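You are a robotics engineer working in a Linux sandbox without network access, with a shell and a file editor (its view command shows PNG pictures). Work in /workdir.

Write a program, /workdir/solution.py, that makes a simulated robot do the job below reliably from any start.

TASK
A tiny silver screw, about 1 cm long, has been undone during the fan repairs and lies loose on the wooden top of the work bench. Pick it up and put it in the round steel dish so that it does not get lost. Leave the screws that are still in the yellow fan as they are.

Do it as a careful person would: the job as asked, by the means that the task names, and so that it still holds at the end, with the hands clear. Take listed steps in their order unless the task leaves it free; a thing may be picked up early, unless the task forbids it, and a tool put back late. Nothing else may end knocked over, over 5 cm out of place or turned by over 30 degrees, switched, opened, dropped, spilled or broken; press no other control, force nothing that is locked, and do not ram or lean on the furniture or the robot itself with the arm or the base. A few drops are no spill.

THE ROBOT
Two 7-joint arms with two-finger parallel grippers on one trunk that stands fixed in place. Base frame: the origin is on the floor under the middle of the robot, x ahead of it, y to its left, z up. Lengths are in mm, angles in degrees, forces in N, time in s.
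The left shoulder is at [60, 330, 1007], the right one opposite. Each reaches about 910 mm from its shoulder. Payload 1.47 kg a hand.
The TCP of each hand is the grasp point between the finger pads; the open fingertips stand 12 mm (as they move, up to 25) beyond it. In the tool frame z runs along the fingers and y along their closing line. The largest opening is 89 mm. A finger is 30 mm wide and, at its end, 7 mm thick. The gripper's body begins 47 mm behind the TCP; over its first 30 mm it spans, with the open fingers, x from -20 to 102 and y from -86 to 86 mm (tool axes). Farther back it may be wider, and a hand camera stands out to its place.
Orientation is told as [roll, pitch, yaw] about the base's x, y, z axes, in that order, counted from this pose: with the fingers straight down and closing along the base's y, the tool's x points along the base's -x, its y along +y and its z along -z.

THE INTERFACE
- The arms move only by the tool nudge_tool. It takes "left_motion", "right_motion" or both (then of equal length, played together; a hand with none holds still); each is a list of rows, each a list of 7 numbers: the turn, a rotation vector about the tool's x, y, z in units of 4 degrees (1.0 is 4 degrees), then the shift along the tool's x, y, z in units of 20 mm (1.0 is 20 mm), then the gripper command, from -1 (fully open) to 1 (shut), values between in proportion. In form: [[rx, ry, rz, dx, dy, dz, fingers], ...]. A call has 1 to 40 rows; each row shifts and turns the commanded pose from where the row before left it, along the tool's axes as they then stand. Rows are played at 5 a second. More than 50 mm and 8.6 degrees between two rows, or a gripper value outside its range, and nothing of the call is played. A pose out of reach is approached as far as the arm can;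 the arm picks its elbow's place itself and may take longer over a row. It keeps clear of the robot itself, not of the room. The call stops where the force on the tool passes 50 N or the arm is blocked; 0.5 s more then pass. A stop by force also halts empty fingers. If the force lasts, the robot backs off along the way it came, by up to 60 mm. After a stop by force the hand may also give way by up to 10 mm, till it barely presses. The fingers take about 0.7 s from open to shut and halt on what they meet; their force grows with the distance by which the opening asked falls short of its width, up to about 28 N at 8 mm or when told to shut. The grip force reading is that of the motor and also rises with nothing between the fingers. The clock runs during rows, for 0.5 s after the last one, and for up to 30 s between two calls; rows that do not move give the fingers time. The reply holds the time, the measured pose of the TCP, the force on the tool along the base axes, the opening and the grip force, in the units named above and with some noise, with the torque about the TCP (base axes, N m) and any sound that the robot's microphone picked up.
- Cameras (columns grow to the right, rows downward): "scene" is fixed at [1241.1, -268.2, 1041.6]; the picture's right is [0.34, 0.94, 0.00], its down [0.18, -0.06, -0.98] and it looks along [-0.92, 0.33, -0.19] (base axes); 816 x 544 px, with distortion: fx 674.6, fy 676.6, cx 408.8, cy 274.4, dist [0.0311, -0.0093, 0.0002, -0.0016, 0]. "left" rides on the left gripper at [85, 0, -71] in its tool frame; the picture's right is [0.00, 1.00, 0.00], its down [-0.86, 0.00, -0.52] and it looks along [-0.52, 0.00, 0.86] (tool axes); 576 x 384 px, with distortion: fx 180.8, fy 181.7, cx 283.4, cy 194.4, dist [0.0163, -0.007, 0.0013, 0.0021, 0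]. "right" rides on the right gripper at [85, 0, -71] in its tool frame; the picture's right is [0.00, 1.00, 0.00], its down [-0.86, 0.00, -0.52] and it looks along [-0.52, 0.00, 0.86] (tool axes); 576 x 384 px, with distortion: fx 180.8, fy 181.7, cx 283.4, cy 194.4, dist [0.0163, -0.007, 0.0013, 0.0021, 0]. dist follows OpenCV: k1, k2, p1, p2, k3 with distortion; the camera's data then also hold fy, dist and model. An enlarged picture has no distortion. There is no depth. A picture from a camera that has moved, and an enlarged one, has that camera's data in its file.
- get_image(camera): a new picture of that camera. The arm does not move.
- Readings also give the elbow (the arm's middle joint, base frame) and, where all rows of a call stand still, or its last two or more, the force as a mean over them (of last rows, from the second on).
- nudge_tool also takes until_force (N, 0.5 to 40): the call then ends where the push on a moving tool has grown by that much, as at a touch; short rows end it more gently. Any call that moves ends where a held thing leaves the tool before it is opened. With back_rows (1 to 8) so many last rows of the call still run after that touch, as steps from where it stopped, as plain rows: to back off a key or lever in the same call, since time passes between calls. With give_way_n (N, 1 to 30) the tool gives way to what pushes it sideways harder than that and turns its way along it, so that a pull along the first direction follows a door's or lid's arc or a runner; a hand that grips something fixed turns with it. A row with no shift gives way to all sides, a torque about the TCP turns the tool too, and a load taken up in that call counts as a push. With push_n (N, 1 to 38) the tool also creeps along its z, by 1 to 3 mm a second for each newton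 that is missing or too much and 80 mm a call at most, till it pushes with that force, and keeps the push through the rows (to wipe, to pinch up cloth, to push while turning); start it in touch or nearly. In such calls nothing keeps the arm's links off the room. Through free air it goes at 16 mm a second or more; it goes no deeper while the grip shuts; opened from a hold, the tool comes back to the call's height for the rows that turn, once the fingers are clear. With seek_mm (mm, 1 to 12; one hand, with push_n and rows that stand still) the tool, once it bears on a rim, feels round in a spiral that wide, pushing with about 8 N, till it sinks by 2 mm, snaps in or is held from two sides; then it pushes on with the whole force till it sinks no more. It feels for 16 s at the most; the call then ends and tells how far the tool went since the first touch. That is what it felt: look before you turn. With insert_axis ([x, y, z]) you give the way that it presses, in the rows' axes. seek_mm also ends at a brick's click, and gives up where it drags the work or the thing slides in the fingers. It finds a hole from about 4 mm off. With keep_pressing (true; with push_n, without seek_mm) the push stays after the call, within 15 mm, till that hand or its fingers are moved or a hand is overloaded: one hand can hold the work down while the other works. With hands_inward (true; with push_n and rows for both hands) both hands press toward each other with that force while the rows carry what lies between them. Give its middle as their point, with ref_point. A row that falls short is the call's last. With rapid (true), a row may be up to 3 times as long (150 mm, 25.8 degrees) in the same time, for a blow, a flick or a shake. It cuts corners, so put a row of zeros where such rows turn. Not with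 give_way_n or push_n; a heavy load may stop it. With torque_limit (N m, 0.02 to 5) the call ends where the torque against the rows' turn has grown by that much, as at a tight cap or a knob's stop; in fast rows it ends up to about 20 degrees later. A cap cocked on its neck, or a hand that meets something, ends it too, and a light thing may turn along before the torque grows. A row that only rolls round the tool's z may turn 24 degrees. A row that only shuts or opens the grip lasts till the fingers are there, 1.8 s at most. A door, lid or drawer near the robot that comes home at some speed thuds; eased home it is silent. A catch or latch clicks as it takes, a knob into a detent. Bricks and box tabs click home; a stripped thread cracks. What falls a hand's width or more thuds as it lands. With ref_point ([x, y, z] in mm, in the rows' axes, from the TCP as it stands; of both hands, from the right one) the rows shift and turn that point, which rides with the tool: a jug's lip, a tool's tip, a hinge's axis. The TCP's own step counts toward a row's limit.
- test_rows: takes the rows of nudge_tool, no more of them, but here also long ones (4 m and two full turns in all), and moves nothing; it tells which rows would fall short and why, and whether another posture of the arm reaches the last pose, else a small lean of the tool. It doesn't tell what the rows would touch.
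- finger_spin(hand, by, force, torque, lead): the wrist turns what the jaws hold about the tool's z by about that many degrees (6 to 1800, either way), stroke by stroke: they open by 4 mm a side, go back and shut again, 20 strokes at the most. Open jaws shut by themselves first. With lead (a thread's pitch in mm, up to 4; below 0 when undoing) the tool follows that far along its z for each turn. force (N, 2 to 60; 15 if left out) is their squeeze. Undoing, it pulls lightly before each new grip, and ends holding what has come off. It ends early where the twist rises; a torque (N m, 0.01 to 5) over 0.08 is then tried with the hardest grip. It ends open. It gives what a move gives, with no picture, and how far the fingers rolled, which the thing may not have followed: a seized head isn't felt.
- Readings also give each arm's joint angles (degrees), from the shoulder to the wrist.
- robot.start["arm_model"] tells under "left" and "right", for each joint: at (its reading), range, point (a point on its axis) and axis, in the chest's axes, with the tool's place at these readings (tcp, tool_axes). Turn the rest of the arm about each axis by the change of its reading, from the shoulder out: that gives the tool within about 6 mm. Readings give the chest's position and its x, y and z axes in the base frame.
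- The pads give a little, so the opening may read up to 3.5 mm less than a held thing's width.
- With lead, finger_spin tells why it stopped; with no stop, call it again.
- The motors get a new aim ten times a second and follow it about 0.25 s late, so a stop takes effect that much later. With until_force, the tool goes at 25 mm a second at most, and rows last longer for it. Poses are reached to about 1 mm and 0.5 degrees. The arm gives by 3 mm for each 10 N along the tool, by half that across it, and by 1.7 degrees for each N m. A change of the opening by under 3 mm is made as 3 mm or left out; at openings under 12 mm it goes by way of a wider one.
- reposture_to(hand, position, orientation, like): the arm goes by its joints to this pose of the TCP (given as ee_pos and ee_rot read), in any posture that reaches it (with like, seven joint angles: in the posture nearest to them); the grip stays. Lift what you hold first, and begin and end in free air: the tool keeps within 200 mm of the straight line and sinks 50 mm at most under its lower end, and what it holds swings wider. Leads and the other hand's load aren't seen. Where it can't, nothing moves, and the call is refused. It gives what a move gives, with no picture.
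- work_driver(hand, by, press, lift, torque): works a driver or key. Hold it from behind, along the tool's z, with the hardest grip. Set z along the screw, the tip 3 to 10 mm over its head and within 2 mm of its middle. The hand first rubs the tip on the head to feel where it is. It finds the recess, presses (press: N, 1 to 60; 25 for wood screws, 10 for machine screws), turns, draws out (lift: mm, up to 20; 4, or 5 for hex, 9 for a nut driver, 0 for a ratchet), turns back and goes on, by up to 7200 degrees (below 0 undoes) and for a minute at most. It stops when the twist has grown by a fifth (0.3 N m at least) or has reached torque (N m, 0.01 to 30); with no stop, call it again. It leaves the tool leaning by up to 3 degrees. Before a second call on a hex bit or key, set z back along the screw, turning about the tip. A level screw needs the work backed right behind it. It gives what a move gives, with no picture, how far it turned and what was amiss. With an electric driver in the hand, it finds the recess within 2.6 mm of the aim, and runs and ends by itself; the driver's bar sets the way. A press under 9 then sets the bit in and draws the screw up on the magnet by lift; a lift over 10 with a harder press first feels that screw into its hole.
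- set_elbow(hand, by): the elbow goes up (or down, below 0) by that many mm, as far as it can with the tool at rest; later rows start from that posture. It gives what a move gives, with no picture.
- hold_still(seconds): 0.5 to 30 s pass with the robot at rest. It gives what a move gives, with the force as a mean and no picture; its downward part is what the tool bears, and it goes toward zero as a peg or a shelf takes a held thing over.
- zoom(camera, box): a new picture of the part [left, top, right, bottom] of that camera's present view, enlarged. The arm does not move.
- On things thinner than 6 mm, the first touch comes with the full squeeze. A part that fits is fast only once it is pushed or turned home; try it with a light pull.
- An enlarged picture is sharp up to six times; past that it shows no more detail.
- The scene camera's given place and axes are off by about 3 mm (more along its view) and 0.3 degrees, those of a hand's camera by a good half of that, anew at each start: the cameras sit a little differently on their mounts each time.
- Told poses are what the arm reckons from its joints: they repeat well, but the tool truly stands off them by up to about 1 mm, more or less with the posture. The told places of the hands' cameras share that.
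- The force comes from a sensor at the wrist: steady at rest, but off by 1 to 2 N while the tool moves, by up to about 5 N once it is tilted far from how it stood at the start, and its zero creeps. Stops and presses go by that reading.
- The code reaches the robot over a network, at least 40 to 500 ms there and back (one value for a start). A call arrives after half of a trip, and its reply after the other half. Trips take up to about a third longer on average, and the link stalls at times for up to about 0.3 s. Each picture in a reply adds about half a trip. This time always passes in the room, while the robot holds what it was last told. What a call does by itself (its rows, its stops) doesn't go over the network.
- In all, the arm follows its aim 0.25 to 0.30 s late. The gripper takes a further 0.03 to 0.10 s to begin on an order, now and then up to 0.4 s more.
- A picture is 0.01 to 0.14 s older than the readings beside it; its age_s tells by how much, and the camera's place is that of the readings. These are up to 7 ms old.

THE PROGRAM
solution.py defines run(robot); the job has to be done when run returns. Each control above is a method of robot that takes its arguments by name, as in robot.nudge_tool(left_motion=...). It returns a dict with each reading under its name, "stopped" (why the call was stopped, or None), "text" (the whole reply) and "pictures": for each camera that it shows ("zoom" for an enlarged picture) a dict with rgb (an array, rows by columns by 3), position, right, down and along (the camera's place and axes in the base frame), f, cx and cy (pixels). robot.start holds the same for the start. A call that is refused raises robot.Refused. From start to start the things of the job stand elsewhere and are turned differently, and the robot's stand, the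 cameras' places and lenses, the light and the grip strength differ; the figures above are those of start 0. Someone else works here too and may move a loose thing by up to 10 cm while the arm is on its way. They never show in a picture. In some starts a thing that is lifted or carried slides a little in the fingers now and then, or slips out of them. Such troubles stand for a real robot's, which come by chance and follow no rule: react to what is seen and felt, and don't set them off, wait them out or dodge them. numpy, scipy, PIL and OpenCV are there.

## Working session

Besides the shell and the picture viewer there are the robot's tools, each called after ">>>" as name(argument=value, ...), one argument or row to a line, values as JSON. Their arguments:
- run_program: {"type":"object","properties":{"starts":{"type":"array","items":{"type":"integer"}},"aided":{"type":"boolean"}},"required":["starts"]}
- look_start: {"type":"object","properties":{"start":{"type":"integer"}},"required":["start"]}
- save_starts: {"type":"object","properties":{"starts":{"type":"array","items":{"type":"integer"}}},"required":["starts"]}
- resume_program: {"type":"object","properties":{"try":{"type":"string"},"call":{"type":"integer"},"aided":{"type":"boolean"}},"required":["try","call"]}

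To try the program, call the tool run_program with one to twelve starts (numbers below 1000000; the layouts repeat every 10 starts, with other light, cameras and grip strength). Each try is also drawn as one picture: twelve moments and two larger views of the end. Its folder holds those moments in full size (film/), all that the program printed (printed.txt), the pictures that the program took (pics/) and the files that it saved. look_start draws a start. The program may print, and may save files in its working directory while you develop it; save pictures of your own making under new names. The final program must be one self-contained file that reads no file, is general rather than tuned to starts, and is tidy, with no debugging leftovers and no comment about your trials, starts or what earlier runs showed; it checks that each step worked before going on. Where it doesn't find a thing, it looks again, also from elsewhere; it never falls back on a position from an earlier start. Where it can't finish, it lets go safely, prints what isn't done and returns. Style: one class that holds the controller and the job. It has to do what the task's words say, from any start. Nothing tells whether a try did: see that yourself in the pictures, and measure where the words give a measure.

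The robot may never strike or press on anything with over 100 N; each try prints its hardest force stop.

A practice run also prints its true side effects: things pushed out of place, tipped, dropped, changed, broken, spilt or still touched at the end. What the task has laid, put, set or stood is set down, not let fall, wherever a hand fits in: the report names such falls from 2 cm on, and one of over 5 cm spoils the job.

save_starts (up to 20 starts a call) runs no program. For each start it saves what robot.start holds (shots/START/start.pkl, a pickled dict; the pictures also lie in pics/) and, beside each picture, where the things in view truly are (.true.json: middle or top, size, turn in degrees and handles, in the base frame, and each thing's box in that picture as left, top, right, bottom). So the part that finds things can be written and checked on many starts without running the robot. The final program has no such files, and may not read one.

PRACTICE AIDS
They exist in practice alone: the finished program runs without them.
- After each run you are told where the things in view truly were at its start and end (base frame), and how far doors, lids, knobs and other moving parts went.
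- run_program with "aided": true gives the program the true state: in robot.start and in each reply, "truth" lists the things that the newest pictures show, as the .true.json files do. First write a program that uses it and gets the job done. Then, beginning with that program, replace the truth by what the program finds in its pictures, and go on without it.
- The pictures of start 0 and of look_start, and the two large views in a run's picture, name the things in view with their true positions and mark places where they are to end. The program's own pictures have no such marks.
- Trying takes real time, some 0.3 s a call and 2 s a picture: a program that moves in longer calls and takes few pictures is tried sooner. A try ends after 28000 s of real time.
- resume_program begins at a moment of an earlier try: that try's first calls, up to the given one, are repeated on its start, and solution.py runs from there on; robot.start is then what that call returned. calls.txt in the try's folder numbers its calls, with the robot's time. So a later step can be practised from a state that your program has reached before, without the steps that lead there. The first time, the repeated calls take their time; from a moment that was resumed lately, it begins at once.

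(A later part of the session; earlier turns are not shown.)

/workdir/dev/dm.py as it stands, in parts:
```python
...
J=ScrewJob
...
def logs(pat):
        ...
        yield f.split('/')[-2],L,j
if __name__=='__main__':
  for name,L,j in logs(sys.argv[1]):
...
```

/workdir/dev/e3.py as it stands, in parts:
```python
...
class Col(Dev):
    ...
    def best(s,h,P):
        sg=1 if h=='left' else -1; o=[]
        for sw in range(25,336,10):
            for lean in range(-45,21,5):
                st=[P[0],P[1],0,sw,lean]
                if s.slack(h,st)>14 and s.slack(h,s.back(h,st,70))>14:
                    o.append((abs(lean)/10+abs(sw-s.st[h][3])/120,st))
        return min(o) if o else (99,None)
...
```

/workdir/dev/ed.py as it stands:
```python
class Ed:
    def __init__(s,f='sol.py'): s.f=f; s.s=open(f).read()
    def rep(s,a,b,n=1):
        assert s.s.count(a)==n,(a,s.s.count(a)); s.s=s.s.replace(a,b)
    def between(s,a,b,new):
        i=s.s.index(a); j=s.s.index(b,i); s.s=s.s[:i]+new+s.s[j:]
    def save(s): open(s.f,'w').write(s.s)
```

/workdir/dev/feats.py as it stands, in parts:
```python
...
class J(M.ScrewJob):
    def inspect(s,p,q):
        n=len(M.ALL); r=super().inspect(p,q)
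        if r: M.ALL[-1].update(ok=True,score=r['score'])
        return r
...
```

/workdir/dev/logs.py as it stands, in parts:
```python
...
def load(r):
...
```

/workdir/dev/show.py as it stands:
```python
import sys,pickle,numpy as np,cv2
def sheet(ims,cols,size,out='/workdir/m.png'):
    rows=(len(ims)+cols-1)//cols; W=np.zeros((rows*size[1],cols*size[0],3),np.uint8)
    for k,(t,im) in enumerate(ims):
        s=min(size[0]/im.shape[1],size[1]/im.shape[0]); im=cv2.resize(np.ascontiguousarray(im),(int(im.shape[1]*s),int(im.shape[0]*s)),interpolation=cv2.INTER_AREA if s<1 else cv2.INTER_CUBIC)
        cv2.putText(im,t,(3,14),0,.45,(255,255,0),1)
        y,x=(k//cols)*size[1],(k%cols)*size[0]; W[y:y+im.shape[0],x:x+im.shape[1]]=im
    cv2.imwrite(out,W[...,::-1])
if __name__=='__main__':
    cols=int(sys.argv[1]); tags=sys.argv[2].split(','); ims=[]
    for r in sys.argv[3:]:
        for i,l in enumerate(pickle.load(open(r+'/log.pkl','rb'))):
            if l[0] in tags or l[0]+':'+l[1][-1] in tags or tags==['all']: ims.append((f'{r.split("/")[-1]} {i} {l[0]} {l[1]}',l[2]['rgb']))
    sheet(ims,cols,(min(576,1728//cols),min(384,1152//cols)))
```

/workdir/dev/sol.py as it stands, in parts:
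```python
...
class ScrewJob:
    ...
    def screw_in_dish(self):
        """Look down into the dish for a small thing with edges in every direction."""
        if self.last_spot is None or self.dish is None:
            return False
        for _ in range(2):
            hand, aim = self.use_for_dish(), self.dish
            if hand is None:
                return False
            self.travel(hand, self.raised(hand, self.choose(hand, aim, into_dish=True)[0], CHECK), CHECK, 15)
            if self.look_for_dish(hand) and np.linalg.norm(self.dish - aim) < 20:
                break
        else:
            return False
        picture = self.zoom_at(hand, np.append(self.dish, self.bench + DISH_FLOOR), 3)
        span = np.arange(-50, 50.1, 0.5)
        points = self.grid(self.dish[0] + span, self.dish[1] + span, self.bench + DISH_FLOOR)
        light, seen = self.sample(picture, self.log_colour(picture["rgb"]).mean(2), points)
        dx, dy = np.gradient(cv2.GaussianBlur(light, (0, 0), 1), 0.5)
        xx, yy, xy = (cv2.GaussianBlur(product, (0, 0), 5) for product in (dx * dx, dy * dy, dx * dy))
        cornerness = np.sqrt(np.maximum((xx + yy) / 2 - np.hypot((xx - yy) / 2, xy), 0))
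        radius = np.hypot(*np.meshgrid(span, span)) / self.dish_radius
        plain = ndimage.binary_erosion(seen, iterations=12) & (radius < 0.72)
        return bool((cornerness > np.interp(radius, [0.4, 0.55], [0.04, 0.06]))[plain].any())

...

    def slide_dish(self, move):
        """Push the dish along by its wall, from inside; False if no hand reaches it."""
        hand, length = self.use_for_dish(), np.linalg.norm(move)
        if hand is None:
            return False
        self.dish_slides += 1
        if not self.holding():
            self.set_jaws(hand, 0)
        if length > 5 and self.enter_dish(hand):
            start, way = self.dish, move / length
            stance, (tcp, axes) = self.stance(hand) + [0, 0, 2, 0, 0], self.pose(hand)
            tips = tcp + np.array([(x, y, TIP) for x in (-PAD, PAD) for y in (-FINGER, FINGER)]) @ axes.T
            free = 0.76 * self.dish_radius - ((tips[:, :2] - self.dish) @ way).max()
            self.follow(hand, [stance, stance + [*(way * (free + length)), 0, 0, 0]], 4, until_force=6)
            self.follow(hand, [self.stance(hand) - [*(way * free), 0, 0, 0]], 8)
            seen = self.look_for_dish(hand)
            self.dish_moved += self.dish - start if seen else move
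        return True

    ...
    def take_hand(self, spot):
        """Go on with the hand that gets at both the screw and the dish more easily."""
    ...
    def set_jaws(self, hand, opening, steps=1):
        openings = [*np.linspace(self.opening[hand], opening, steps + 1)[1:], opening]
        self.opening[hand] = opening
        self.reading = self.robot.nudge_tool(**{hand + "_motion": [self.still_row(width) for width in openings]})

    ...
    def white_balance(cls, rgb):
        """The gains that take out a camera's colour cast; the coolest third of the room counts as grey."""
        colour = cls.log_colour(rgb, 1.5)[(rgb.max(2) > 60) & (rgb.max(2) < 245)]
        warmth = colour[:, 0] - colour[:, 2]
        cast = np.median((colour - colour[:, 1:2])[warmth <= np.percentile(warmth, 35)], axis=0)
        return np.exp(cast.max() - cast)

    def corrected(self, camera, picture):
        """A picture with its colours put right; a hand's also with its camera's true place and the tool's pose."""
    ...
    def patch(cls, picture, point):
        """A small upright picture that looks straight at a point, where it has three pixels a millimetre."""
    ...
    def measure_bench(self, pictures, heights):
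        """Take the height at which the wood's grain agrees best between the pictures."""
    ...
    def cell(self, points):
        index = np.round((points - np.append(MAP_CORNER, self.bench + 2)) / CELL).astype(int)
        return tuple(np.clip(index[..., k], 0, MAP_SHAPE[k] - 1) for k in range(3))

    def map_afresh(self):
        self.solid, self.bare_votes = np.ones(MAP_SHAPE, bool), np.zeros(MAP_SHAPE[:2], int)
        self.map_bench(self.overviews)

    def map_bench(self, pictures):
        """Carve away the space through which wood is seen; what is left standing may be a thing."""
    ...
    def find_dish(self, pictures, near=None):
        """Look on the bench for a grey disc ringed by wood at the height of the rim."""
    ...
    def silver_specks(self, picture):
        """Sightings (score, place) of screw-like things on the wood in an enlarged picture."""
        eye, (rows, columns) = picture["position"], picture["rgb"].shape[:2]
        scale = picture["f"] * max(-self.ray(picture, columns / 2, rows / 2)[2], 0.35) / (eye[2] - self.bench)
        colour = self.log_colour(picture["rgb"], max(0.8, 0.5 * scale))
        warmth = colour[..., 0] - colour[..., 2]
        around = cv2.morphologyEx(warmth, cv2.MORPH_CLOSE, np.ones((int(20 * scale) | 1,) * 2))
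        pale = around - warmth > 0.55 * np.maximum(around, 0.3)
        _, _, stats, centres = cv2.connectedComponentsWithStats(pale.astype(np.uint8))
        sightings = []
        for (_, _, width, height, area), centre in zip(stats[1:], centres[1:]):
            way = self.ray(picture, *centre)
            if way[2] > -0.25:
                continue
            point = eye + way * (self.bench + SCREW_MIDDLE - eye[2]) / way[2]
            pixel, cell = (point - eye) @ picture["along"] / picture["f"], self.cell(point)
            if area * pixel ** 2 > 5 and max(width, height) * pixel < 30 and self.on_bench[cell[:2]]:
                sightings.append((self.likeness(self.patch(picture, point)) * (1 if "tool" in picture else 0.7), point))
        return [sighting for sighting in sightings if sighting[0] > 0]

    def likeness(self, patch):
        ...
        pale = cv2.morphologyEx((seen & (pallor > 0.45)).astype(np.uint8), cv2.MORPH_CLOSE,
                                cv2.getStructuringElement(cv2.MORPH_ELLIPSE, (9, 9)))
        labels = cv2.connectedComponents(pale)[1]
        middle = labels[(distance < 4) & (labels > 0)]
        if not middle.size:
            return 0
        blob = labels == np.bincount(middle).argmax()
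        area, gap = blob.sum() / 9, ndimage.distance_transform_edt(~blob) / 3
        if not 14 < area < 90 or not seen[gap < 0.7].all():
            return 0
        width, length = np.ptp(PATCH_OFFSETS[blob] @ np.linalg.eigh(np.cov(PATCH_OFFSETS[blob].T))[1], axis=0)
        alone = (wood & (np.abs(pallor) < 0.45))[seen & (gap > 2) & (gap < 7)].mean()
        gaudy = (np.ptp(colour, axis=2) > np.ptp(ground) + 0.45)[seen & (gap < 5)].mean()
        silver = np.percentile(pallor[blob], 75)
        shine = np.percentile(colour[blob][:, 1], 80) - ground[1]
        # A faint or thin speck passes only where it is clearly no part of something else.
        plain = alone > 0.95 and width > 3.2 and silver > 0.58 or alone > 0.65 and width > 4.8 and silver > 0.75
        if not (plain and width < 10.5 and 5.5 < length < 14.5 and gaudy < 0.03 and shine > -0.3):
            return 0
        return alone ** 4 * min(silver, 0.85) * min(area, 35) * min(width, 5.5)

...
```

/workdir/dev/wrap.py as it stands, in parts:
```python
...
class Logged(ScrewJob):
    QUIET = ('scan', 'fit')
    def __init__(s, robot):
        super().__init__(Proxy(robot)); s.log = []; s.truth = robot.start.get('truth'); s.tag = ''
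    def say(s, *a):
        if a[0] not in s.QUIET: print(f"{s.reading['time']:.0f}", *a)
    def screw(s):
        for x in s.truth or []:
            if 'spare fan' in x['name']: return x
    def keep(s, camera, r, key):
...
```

```bash
cd /workdir/dev; python - <<'E'
from ed import Ed
e=Ed()
e.rep('''        if best[0] > 0.35:
            self.dish, self.dish_radius = best[1:]
        return best[0] > 0.35
''','''        found = best[0] > 0.42
        if found:
            self.dish, self.dish_radius = best[1:]
        return found
''')
e.save()
E
cat > sm.py <<'E'
from dm import *
import collections
tot=collections.Counter()
for name,L,j in logs(sys.argv[1]):
    j.map_bench([l[2] for l in L if not l[1].endswith('z') and 'dist' in l[2]][:8])
    T=[np.array(x['centre'][:2]) for l in L for x in l[3]['truth'] or [] if 'spare fan' in x['name']]
    c=collections.Counter(); F=[]
    for i,l in enumerate(L):
        if l[0]!='tile' or 'dist' in l[2] and not l[1].endswith('z'): continue
        j.dish=l[3]['dish']
        for k,p in(('raw',{**l[2],'rgb':l[2]['raw']}),('wb',l[2])):
            for s,q in j.silver_specks(p):
                ok=min(np.linalg.norm(q[:2]-t) for t in T)<(30 if 'scene' in l[1] else 14)
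                c[k,ok]+=1
                if not ok: F.append((k,i,q[:2].round().tolist(),round(s)))
    print(name,'hits raw/wb',c['raw',True],c['wb',True],'false',F,flush=True); tot+=c
print(tot)
E
(timeout 560 python sm.py '0*' > /tmp/sm.txt 2>&1 &) ; timeout 540 python - <<'E'
import pickle,glob,numpy as np
from sol import *
D=np.array([(668,88),(659,184),(693,-88),(680,280),(674,20),(628,169),(643,237),(663,259),(656,-36),(588,-93)])
S=np.array([(776,-65),(828,-109),(588,38),(663,7),(705,-257),(641,-302),(528,32),(621,72),(502,-177),(640,-177)])
class R: pass
for s in list(range(20))+list(range(200,220)):
    r=R(); r.start=pickle.load(open(f'/workdir/shots/{s}/start.pkl','rb')); j=ScrewJob(r)
    first=[j.corrected(c,p) for c,p in r.start['pictures'].items()]
    ok=j.measure_bench(first,np.arange(600,920,3.)); j.overviews=first; j.map_afresh(); f=j.find_dish(first)
    dist=ndimage.distance_transform_edt(j.on_bench)*5
    print(s,ok,j.bench,f,None if j.dish is None else (j.dish-D[s%10]).tolist(),j.dish_radius,'margin dish',int(dist[j.cell(np.append(D[s%10],760))[:2]]),'screw',int(dist[j.cell(np.append(S[s%10],760))[:2]]),end=' | ' if s%2==0 else '\n',flush=True)
E
sleep 20; cat /tmp/sm.txt
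```

```text
0 True 759.0 True [-4.0, 2.0] 48 margin dish 179 screw 185 | 1 True 762.0 True [-5.0, 4.0] 48 margin dish 140 screw 130
2 True 765.0 True [-1.0, 0.0] 48 margin dish 215 screw 110 | 3 True 759.0 True [0.0, -2.0] 50 margin dish 205 screw 175
4 True 759.0 True [0.0, 2.0] 48 margin dish 220 screw 245 | 5 True 762.0 True [-2.0, 3.0] 48 margin dish 115 screw 105
6 True 762.0 True [-1.0, 1.0] 48 margin dish 170 screw 30 | 7 True 762.0 True [-5.0, 3.0] 50 margin dish 160 screw 107
8 True 759.0 True [-4.0, 0.0] 48 margin dish 180 screw 30 | 9 True 756.0 True [-2.0, -1.0] 50 margin dish 125 screw 184
10 True 756.0 True [0.0, 0.0] 48 margin dish 177 screw 185 | 11 True 759.0 True [-1.0, 0.0] 48 margin dish 175 screw 130
12 True 762.0 True [3.0, 4.0] 48 margin dish 215 screw 110 | 13 True 762.0 True [-4.0, 2.0] 50 margin dish 195 screw 180
14 True 759.0 True [-4.0, -2.0] 50 margin dish 210 screw 235 | 15 True 759.0 True [-2.0, -1.0] 50 margin dish 120 screw 115
16 True 759.0 True [1.0, -3.0] 50 margin dish 176 screw 35 | 17 True 756.0 True [-3.0, -1.0] 48 margin dish 165 screw 115
18 True 756.0 True [2.0, 0.0] 48 margin dish 185 screw 35 | 19 True 759.0 True [-2.0, -3.0] 50 margin dish 135 screw 190
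200 True 762.0 True [0.0, 2.0] 48 margin dish 171 screw 185 | 201 True 762.0 True [-5.0, 2.0] 48 margin dish 135 screw 130
202 True 759.0 True [1.0, 0.0] 50 margin dish 210 screw 105 | 203 True 759.0 True [0.0, 0.0] 48 margin dish 219 screw 182
204 True 762.0 True [0.0, 2.0] 48 margin dish 211 screw 225 | 205 True 759.0 True [-2.0, -1.0] 50 margin dish 125 screw 115
206 True 762.0 True [-1.0, 1.0] 50 margin dish 170 screw 30 | 207 True 762.0 True [-3.0, -3.0] 48 margin dish 164 screw 110
208 True 762.0 True [-6.0, -2.0] 48 margin dish 176 screw 30 | 209 True 756.0 True [-2.0, 1.0] 50 margin dish 140 screw 195
210 True 759.0 True [2.0, -2.0] 50 margin dish 176 screw 185 | 211 True 759.0 True [3.0, 0.0] 48 margin dish 175 screw 130
212 True 759.0 True [-1.0, -2.0] 48 margin dish 215 screw 110 | 213 True 759.0 True [0.0, 0.0] 48 margin dish 219 screw 190
214 True 756.0 True [0.0, 0.0] 50 margin dish 210 screw 230 | 215 True 759.0 True [0.0, 3.0] 50 margin dish 115 screw 110
216 True 759.0 True [1.0, 5.0] 50 margin dish 165 screw 25 | 217 True 759.0 True [-3.0, -1.0] 48 margin dish 165 screw 120
218 True 759.0 True [-2.0, 0.0] 48 margin dish 180 screw 30 | 219 True 762.0 True [0.0, -1.0] 50 margin dish 130 screw 188
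005_start20 hits raw/wb 8 8 false []
005_start21 hits raw/wb 5 4 false []
006_start1 hits raw/wb 5 5 false []
006_start14 hits raw/wb 4 5 false [('raw', 11, [470.0, 282.0], 106), ('wb', 11, [470.0, 282.0], 103), ('raw', 12, [471.0, 282.0], 95)]
006_start22 hits raw/wb 5 5 false [('raw', 31, [553.0, 101.0], 164), ('wb', 31, [553.0, 101.0], 164)]
006_start25 hits raw/wb 4 4 false []
006_start26 hits raw/wb 2 2 false []
006_start27 hits raw/wb 10 7 false []
006_start28 hits raw/wb 1 1 false []
006_start29 hits raw/wb 5 5 false []
012_start52 hits raw/wb 5 5 false [('raw', 34, [570.0, 125.0], 164), ('wb', 34, [570.0, 125.0], 164)]
012_start56 hits raw/wb 2 2 false []
012_start58 hits raw/wb 2 2 false []
012_start68 hits raw/wb 1 1 false []
014_start67 hits raw/wb 7 7 false []
014_start70 hits raw/wb 6 6 false []
014_start73 hits raw/wb 6 6 false []
014_start78 hits raw/wb 3 3 false []
Counter({('raw', np.True_): 81, ('wb', np.True_): 78, ('raw', np.False_): 4, ('wb', np.False_): 3})
```

```bash
cd /workdir/dev; cat > lk.py <<'E'
from dm import *
import inspect,textwrap
s=textwrap.dedent(inspect.getsource(J.likeness))
s=s.replace('''    if not 14 < area < 90 or not seen[gap < 0.7].all():
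        return 0''','''    if not 14 < area < 90 or not seen[gap < 0.7].all():
        return f"area {area:.0f} seen {seen[gap < 0.7].all()}"''')
s=s[:s.index('    # A faint')]+'''    return f"area {area:.0f} w {width:.1f} l {length:.1f} alone {alone:.2f} gaudy {gaudy:.2f} silver {silver:.2f} shine {shine:.2f}"\n'''
g=dict(vars(sol)); exec(s,g); feat=g['likeness']
if __name__=='__main__':
  for pat in sys.argv[1:]:
    for name,L,j in logs(pat):
        for i,l in enumerate(L):
            if l[0]!='tile' or 'dist' in l[2] and not l[1].endswith('z'): continue
            j.dish=l[3]['dish']; raw={**l[2],'rgb':l[2]['raw']}
            a,b=j.silver_specks(raw),j.silver_specks(l[2])
            if len(a)!=len(b):
                q=(a or b)[0][1]; print(name,i,l[1],len(a),len(b)); print('   raw',feat(j,j.patch(raw,q))); print('   wb ',feat(j,j.patch(l[2],q)))
E
python lk.py 006_start27 005_start21
```

```text
006_start27 11 leftz 2 1
   raw area 43 w 6.1 l 10.1 alone 1.00 gaudy 0.00 silver 0.80 shine 0.26
   wb  area 46 w 6.4 l 10.1 alone 1.00 gaudy 0.00 silver 0.90 shine 0.25
006_start27 13 leftz 2 1
   raw area 44 w 6.4 l 9.7 alone 1.00 gaudy 0.00 silver 0.79 shine 0.24
   wb  area 47 w 6.4 l 9.8 alone 1.00 gaudy 0.00 silver 0.90 shine 0.23
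006_start27 14 leftz 2 1
   raw area 43 w 6.2 l 10.0 alone 1.00 gaudy 0.00 silver 0.81 shine 0.27
   wb  area 45 w 6.5 l 10.1 alone 1.00 gaudy 0.00 silver 0.92 shine 0.26
005_start21 13 leftz 2 1
   raw area 34 w 6.3 l 10.7 alone 1.00 gaudy 0.00 silver 0.67 shine 0.18
   wb  area 38 w 6.7 l 11.0 alone 1.00 gaudy 0.00 silver 0.73 shine 0.17
```

```bash
cd /workdir/dev; python - <<'E'
from ed import Ed
w=Ed('wrap.py')
w.rep("    QUIET = ('scan', 'fit')","    QUIET = ('scan', 'fit', 'align')")
w.rep('''    def slide_dish''','''    def find_dish(s, *a):
        old = s.dish; r = super().find_dish(*a)
        if old is not None and np.linalg.norm(s.dish - old) > 7: s.say('DISH NOW', s.dish, 'was', old)
        return r
    def put_back(s):
        s.say('PUT BACK'); return super().put_back()
    def slide_dish''')
w.save()
E
cat sol.py wrap.py > ../solution.py
```

```text
(no output)
```

>>> run_program(
  starts=[12,202,217,12121,10119],
  aided=true,
)

```text
start 12: the program ran to its end; ended at 70 s after 55 calls; force stops 0; side effects: none; picture: runs/018_start12/film.png
truly, at the start (base frame, mm): spare fan screw 1 middle [588.0, 38.0, 765.0], turned -101.0 degrees; screw dish middle [693.0, -88.0, 772.0], turned 139.0 degrees
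truly, at the end (base frame, mm): spare fan screw 1 middle [691.0, -86.0, 772.0], turned -115.0 degrees; screw dish middle [693.0, -88.0, 772.0], turned 139.0 degrees; desk fan screw 1 middle [887.0, -11.0, 792.0], turned 0.0 degrees; desk fan switch middle [957.0, -73.0, 905.0], slid to 0.0 (shut 0.0, open 12.0); desk fan motor cage middle [963.0, -96.0, 843.0], turned 0.0 degrees; desk fan impeller middle [963.0, -86.0, 797.0], turned to -0.0 degrees (shut 0.0, open 360.0); tester screwdriver middle [901.0, 105.0, 768.0], turned -10.0 degrees; desk fan middle [963.0, -86.0, 776.0], turned 0.0 degrees; desk fan cord middle [944.0, -365.0, 784.0]; paint brush middle [902.0, 213.0, 768.0], turned 5.0 degrees; tool drawer middle [732.0, 208.0, 644.0], slid to 0.0 (shut 0.0, open 320.0); desk fan plug middle [953.0, -368.0, 767.0], turned 100.0 degrees
truly, parts that move: tool drawer slides from 0 (shut) to 320 (open) mm: 0 at the start, 0 to 0 on the way, 0 at the end; desk fan switch slides from 0 (shut) to 12 (open) mm: 0 at the start, 0 to 0 on the way, 0 at the end; desk fan impeller turns from 0 (shut) to 360 (open) degrees: -0 at the start, -0 to -0 on the way, -0 at the end
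8 bench 761.0 dish [696. -86.] 48
36 touch -0.8 right [652.0, 96.0, 760.0, 325.0, 10.0]
47 touch 0.3 right [589.0, 38.0, 760.0, 325.0, -0.0]
53 grasp True 6.9
61 touch 7.7 right [692.0, -86.0, 768.0, 325.0, -0.0]
67 in dish True [692. -86.]
The screw is in the dish.

start 202: the program ran to its end; ended at 53 s after 57 calls; force stops 0; side effects: none; picture: runs/018_start202/film.png
truly, at the start (base frame, mm): screw dish middle [693.0, -88.0, 772.0], turned 139.0 degrees
truly, at the end (base frame, mm): spare fan screw 1 middle [702.0, -88.0, 770.0], turned 69.0 degrees; screw dish middle [693.0, -88.0, 772.0], turned 139.0 degrees; desk fan switch middle [957.0, -72.0, 905.0], slid to 0.0 (shut 0.0, open 12.0); desk fan motor cage middle [963.0, -96.0, 843.0], turned 0.0 degrees; desk fan impeller middle [963.0, -86.0, 797.0], turned to -0.0 degrees (shut 0.0, open 360.0); tester screwdriver middle [901.0, 105.0, 768.0], turned -10.0 degrees; desk fan middle [963.0, -86.0, 776.0], turned 0.0 degrees; desk fan screw 2 middle [1039.0, -10.0, 792.0], turned 0.0 degrees; desk fan cord middle [944.0, -365.0, 784.0]; paint brush middle [902.0, 213.0, 768.0], turned 5.0 degrees; tool drawer middle [732.0, 208.0, 644.0], slid to 0.0 (shut 0.0, open 320.0); desk fan plug middle [953.0, -368.0, 767.0], turned 100.0 degrees
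truly, parts that move: tool drawer slides from 0 (shut) to 320 (open) mm: 0 at the start, 0 to 0 on the way, 0 at the end; desk fan switch slides from 0 (shut) to 12 (open) mm: 0 at the start, 0 to 0 on the way, 0 at the end; desk fan impeller turns from 0 (shut) to 360 (open) degrees: -0 at the start, -0 to -0 on the way, -0 at the end
8 bench 760.0 dish [694. -88.] 50
26 touch 0.1 right [653.0, 96.0, 760.0, 325.0, 10.0]
35 touch -0.1 right [588.0, 37.0, 760.0, 325.0, -0.0]
40 grasp True 6.9
47 touch 8.0 right [696.0, -89.0, 768.0, 325.0, 0.0]
51 in dish True [692. -88.]
The screw is in the dish.

start 217: the program ran to its end; ended at 82 s after 56 calls; force stops 0; side effects: none; picture: runs/018_start217/film.png
truly, at the start (base frame, mm): spare fan screw 1 middle [621.0, 71.0, 765.0], turned 72.0 degrees; screw dish middle [663.0, 258.0, 772.0], turned -69.0 degrees
truly, at the end (base frame, mm): spare fan screw 1 middle [660.0, 253.0, 773.0], turned 88.0 degrees; screw dish middle [663.0, 258.0, 772.0], turned -69.0 degrees; tester screwdriver middle [940.0, 113.0, 768.0], turned -9.0 degrees; paint brush middle [939.0, 222.0, 768.0], turned 6.0 degrees; dust cloth middle [929.0, 399.0, 761.0], its own corners [[817.0, 491.0, 761.0], [834.0, 295.0, 761.0], [1031.0, 311.0, 761.0], [1015.0, 506.0, 761.0]], 100% lying open; desk fan screw 1 middle [928.0, -3.0, 792.0], turned 1.0 degrees
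truly, parts that move: tool drawer slides from 0 (shut) to 320 (open) mm: 0 at the start, 0 to 0 on the way, 0 at the end; desk fan impeller turns from 0 (shut) to 360 (open) degrees: -0 at the start, -0 to -0 on the way, -0 at the end; desk fan switch slides from 0 (shut) to 12 (open) mm: 0 at the start, 0 to 0 on the way, 0 at the end; spares drawer slides from 0 (shut) to 320 (open) mm: 0 at the start, 0 to 0 on the way, 0 at the end
14 bench 759.0 dish [660. 258.] 48
46 touch -0.0 left [679.0, 8.0, 759.0, 35.0, -0.0]
58 touch 0.4 left [620.0, 70.0, 759.0, 35.0, -0.0]
64 grasp True 6.8
73 touch 8.0 left [660.0, 251.0, 767.0, 35.0, -0.0]
79 in dish True [662. 256.]
The screw is in the dish.

start 12121: the program ran to its end; ended at 109 s after 82 calls; force stops 0; side effects: none; picture: runs/018_start12121/film.png
truly, at the start (base frame, mm): spare fan screw 1 middle [828.0, -109.0, 765.0], turned -3.0 degrees; screw dish middle [659.0, 184.0, 772.0], turned 118.0 degrees
truly, at the end (base frame, mm): spare fan screw 1 middle [642.0, 188.0, 772.0], turned 14.0 degrees; screw dish middle [660.0, 184.0, 772.0], turned 118.0 degrees; tester screwdriver middle [920.0, 218.0, 768.0], turned -4.0 degrees; paint brush middle [911.0, 327.0, 768.0], turned 11.0 degrees; desk fan switch middle [992.0, 47.0, 905.0], slid to 0.0 (shut 0.0, open 12.0); desk fan motor cage middle [1001.0, 25.0, 843.0], turned 6.0 degrees; desk fan impeller middle [1000.0, 34.0, 797.0], turned to -0.0 degrees (shut 0.0, open 360.0); desk fan middle [1000.0, 34.0, 776.0], turned 6.0 degrees; dust cloth middle [887.0, 502.0, 761.0], its own corners [[769.0, 586.0, 761.0], [800.0, 392.0, 761.0], [996.0, 423.0, 761.0], [965.0, 616.0, 761.0]], 100% lying open
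truly, parts that move: tool drawer slides from 0 (shut) to 320 (open) mm: 0 at the start, 0 to 0 on the way, 0 at the end; spares drawer slides from 0 (shut) to 320 (open) mm: 0 at the start, 0 to 0 on the way, 0 at the end; desk fan impeller turns from 0 (shut) to 360 (open) degrees: -0 at the start, -0 to -0 on the way, -0 at the end; desk fan switch slides from 0 (shut) to 12 (open) mm: 0 at the start, 0 to 0 on the way, 0 at the end
8 bench 758.0 dish [660. 186.] 48
34 touch 1.6 right [780.0, -177.0, 760.0, 325.0, 10.0]
50 grasp False 26.0
85 touch 0.2 left [829.0, -19.0, 760.0, 175.0, -40.0]
92 grasp True 1.9
101 touch 12.4 left [661.0, 182.0, 772.0, 175.0, 0.0]
106 in dish True [662. 184.]
The screw is in the dish.

start 10119: the program ran to its end; ended at 70 s after 55 calls; force stops 0; side effects: none; picture: runs/018_start10119/film.png
truly, at the start (base frame, mm): spare fan screw 1 middle [640.0, -177.0, 765.0], turned -133.0 degrees; screw dish middle [588.0, -93.0, 772.0], turned -112.0 degrees
truly, at the end (base frame, mm): spare fan screw 1 middle [590.0, -94.0, 773.0], turned -121.0 degrees; screw dish middle [588.0, -93.0, 772.0], turned -112.0 degrees; desk fan switch middle [924.0, -102.0, 905.0], slid to 0.0 (shut 0.0, open 12.0); desk fan motor cage middle [927.0, -126.0, 843.0], turned -6.0 degrees; tester screwdriver middle [886.0, 79.0, 768.0], turned -16.0 degrees; desk fan impeller middle [928.0, -117.0, 797.0], turned to -0.0 degrees (shut 0.0, open 360.0); desk fan middle [928.0, -117.0, 776.0], turned -6.0 degrees; tool drawer middle [727.0, 199.0, 644.0], slid to 0.0 (shut 0.0, open 320.0); desk fan cord middle [881.0, -392.0, 784.0]
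truly, parts that move: tool drawer slides from 0 (shut) to 320 (open) mm: 0 at the start, 0 to 0 on the way, 0 at the end; spares drawer slides from 0 (shut) to 320 (open) mm: 0 at the start, 0 to 0 on the way, 0 at the end; desk fan switch slides from 0 (shut) to 12 (open) mm: 0 at the start, 0 to 0 on the way, 0 at the end; desk fan impeller turns from 0 (shut) to 360 (open) degrees: -0 at the start, -0 to -0 on the way, -0 at the end
8 bench 764.0 dish [584. -94.] 48
36 touch -3.9 right [573.0, -229.0, 760.0, 325.0, -0.0]
49 touch 0.1 right [641.0, -178.0, 760.0, 325.0, -0.0]
55 grasp True 6.8
62 touch 8.4 right [591.0, -94.0, 769.0, 325.0, 0.0]
67 in dish True [586. -92.]
The screw is in the dish.
```

```bash
cd /workdir/dev; python - <<'E'
import pickle,numpy as np,cv2
from show import sheet
L=pickle.load(open('/workdir/runs/018_start12/log.pkl','rb'))
I=[i for i,l in enumerate(L) if l[1].startswith('left')]
print([(i,L[i][3]['gains'].round(2).tolist()) for i in I[:1]])
ims=[('start',cv2.imread('/workdir/runs/018_start12/pics/000_left.png')[...,::-1])]+[(f'{i} raw',L[i][2]['rgb']) for i in (I[0],I[1],I[5])]
ims+=[(t+' wb',np.minimum(im*L[I[0]][3]['gains'],255).astype(np.uint8)) for t,im in ims]
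sheet(ims,4,(330,220))
E
```

```text
[(1, [1.0, 1.0299999713897705, 1.6699999570846558])]
```

>>> save_starts(
  starts=[220,221,222,223,224,225,226,227,228,229,230,231,232,233,234,235,236,237,238,239],
)

```text
shots/220: start.pkl, pics/000_scene.true.json, pics/000_right.true.json, pics/000_left.true.json
shots/221: start.pkl, pics/000_scene.true.json, pics/000_right.true.json, pics/000_left.true.json
shots/222: start.pkl, pics/000_scene.true.json, pics/000_right.true.json, pics/000_left.true.json
shots/223: start.pkl, pics/000_scene.true.json, pics/000_right.true.json, pics/000_left.true.json
shots/224: start.pkl, pics/000_scene.true.json, pics/000_right.true.json, pics/000_left.true.json
shots/225: start.pkl, pics/000_scene.true.json, pics/000_right.true.json, pics/000_left.true.json
shots/226: start.pkl, pics/000_scene.true.json, pics/000_right.true.json, pics/000_left.true.json
shots/227: start.pkl, pics/000_scene.true.json, pics/000_right.true.json, pics/000_left.true.json
shots/228: start.pkl, pics/000_scene.true.json, pics/000_right.true.json, pics/000_left.true.json
shots/229: start.pkl, pics/000_scene.true.json, pics/000_right.true.json, pics/000_left.true.json
shots/230: start.pkl, pics/000_scene.true.json, pics/000_right.true.json, pics/000_left.true.json
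shots/231: start.pkl, pics/000_scene.true.json, pics/000_right.true.json, pics/000_left.true.json
shots/232: start.pkl, pics/000_scene.true.json, pics/000_right.true.json, pics/000_left.true.json
shots/233: start.pkl, pics/000_scene.true.json, pics/000_right.true.json, pics/000_left.true.json
shots/234: start.pkl, pics/000_scene.true.json, pics/000_right.true.json, pics/000_left.true.json
shots/235: start.pkl, pics/000_scene.true.json, pics/000_right.true.json, pics/000_left.true.json
shots/236: start.pkl, pics/000_scene.true.json, pics/000_right.true.json, pics/000_left.true.json
shots/237: start.pkl, pics/000_scene.true.json, pics/000_right.true.json, pics/000_left.true.json
shots/238: start.pkl, pics/000_scene.true.json, pics/000_right.true.json, pics/000_left.true.json
shots/239: start.pkl, pics/000_scene.true.json, pics/000_right.true.json, pics/000_left.true.json
```

>>> save_starts(
  starts=[240,241,242,243,244,245,246,247,248,249,250,251,252,253,254,255,256,257,258,259],
)

```text
shots/240: start.pkl, pics/000_scene.true.json, pics/000_right.true.json, pics/000_left.true.json
shots/241: start.pkl, pics/000_scene.true.json, pics/000_right.true.json, pics/000_left.true.json
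shots/242: start.pkl, pics/000_scene.true.json, pics/000_right.true.json, pics/000_left.true.json
shots/243: start.pkl, pics/000_scene.true.json, pics/000_right.true.json, pics/000_left.true.json
shots/244: start.pkl, pics/000_scene.true.json, pics/000_right.true.json, pics/000_left.true.json
shots/245: start.pkl, pics/000_scene.true.json, pics/000_right.true.json, pics/000_left.true.json
shots/246: start.pkl, pics/000_scene.true.json, pics/000_right.true.json, pics/000_left.true.json
shots/247: start.pkl, pics/000_scene.true.json, pics/000_right.true.json, pics/000_left.true.json
shots/248: start.pkl, pics/000_scene.true.json, pics/000_right.true.json, pics/000_left.true.json
shots/249: start.pkl, pics/000_scene.true.json, pics/000_right.true.json, pics/000_left.true.json
shots/250: start.pkl, pics/000_scene.true.json, pics/000_right.true.json, pics/000_left.true.json
shots/251: start.pkl, pics/000_scene.true.json, pics/000_right.true.json, pics/000_left.true.json
shots/252: start.pkl, pics/000_scene.true.json, pics/000_right.true.json, pics/000_left.true.json
shots/253: start.pkl, pics/000_scene.true.json, pics/000_right.true.json, pics/000_left.true.json
shots/254: start.pkl, pics/000_scene.true.json, pics/000_right.true.json, pics/000_left.true.json
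shots/255: start.pkl, pics/000_scene.true.json, pics/000_right.true.json, pics/000_left.true.json
shots/256: start.pkl, pics/000_scene.true.json, pics/000_right.true.json, pics/000_left.true.json
shots/257: start.pkl, pics/000_scene.true.json, pics/000_right.true.json, pics/000_left.true.json
shots/258: start.pkl, pics/000_scene.true.json, pics/000_right.true.json, pics/000_left.true.json
shots/259: start.pkl, pics/000_scene.true.json, pics/000_right.true.json, pics/000_left.true.json
```

>>> save_starts(
  starts=[260,261,262,263,264,265,266,267,268,269,270,271,272,273,274,275,276,277,278,279],
)

```text
shots/260: start.pkl, pics/000_scene.true.json, pics/000_right.true.json, pics/000_left.true.json
shots/261: start.pkl, pics/000_scene.true.json, pics/000_right.true.json, pics/000_left.true.json
shots/262: start.pkl, pics/000_scene.true.json, pics/000_right.true.json, pics/000_left.true.json
shots/263: start.pkl, pics/000_scene.true.json, pics/000_right.true.json, pics/000_left.true.json
shots/264: start.pkl, pics/000_scene.true.json, pics/000_right.true.json, pics/000_left.true.json
shots/265: start.pkl, pics/000_scene.true.json, pics/000_right.true.json, pics/000_left.true.json
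shots/266: start.pkl, pics/000_scene.true.json, pics/000_right.true.json, pics/000_left.true.json
shots/267: start.pkl, pics/000_scene.true.json, pics/000_right.true.json, pics/000_left.true.json
shots/268: start.pkl, pics/000_scene.true.json, pics/000_right.true.json, pics/000_left.true.json
shots/269: start.pkl, pics/000_scene.true.json, pics/000_right.true.json, pics/000_left.true.json
shots/270: start.pkl, pics/000_scene.true.json, pics/000_right.true.json, pics/000_left.true.json
shots/271: start.pkl, pics/000_scene.true.json, pics/000_right.true.json, pics/000_left.true.json
shots/272: start.pkl, pics/000_scene.true.json, pics/000_right.true.json, pics/000_left.true.json
shots/273: start.pkl, pics/000_scene.true.json, pics/000_right.true.json, pics/000_left.true.json
shots/274: start.pkl, pics/000_scene.true.json, pics/000_right.true.json, pics/000_left.true.json
shots/275: start.pkl, pics/000_scene.true.json, pics/000_right.true.json, pics/000_left.true.json
shots/276: start.pkl, pics/000_scene.true.json, pics/000_right.true.json, pics/000_left.true.json
shots/277: start.pkl, pics/000_scene.true.json, pics/000_right.true.json, pics/000_left.true.json
shots/278: start.pkl, pics/000_scene.true.json, pics/000_right.true.json, pics/000_left.true.json
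shots/279: start.pkl, pics/000_scene.true.json, pics/000_right.true.json, pics/000_left.true.json
```

View /workdir/m.png

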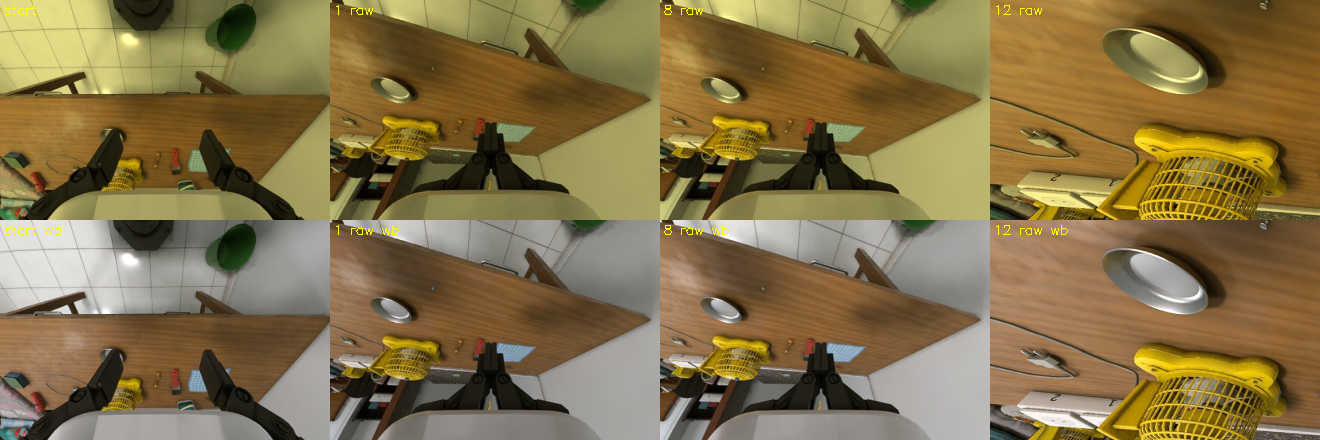

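```bash
cd /workdir/dev; cat > ext.py <<'E'
import pickle,glob,numpy as np,cv2
from sol import *
R=[]
for d in glob.glob('/workdir/shots/*/'):
    s=int(d.split('/')[-2])
    for c in('scene','left','right'):
        rgb=cv2.imread(d+f'pics/000_{c}.png')[...,::-1]; g=np.log(ScrewJob.white_balance(rgb)); y=rgb.mean(2).astype(np.float32)
        hp=np.abs(y-cv2.GaussianBlur(y,(0,0),1.2))
        R.append((s,c,g[1]-g[0],g[2]-g[1],np.median(y),(rgb.max(2)>250).mean(),np.median(hp/(y+4))*100,np.percentile(hp,99)/np.percentile(np.abs(cv2.GaussianBlur(y,(0,0),1.2)-cv2.GaussianBlur(y,(0,0),4)),99)))
for k,n in enumerate(('cast_r','cast_y','bright','clipped','noise','sharp'),2):
    o=sorted(R,key=lambda r:r[k]); f=lambda r:f'{r[0]}{r[1][0]}:{r[k]:.2f}'
    print(n,'low',*map(f,o[:5]),'| median',round(float(o[len(o)//2][k]),2),'| high',*map(f,o[-5:]))
E
python ext.py
```

```text
cast_r low 208l:-0.15 249r:-0.14 273r:-0.10 231s:-0.09 251l:-0.09 | median -0.02 | high 224s:0.07 216r:0.07 202r:0.12 217r:0.12 239l:0.14
cast_y low 14s:-0.07 273r:-0.05 208l:-0.04 17s:-0.04 19s:-0.04 | median 0.03 | high 202l:0.12 217r:0.12 239l:0.14 202r:0.16 12l:0.49
bright low 238r:85.00 218r:88.33 205r:89.67 14l:92.33 279r:93.67 | median 123.67 | high 17s:158.00 9s:158.33 249s:160.33 204s:165.67 273r:165.67
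clipped low 256l:0.00 248l:0.00 251r:0.00 212l:0.00 261r:0.00 | median 0.0 | high 237r:0.17 217r:0.17 266r:0.17 245r:0.18 273r:0.19
noise low 223s:0.34 236s:0.34 260s:0.36 210s:0.36 235s:0.37 | median 0.83 | high 4r:1.53 14l:1.59 241r:1.63 248r:1.68 218r:1.88
sharp low 225r:0.40 258l:0.40 263l:0.40 10l:0.41 279l:0.42 | median 0.71 | high 10r:1.07 260r:1.07 209r:1.07 234r:1.09 18r:1.10
```

```bash
cd /workdir/dev; cat > margin.py <<'E'


class Margin(Logged):
    once = False
    def pick(s, spot):
        if not s.once:
            s.once = True; s.take_hand(spot); s.last_spot = spot; s.set_jaws(s.hand, 18); s.screw_in_dish()
        return super().pick(spot)
JOB = Margin
E
python - <<'E'
s=open('sol.py').read()
a='        return bool((cornerness >'
s=s.replace(a,'        print("   corner ratio", round(float((cornerness / np.interp(radius, [0.4, 0.55], [0.04, 0.06]))[plain].max()), 2))\n'+a)
open('../solution.py','w').write(s+open('wrap.py').read().replace("('scan', 'fit', 'align')","('scan', 'fit', 'align', 'touch', 'bench')")+open('margin.py').read())
E
```

```text
(no output)
```

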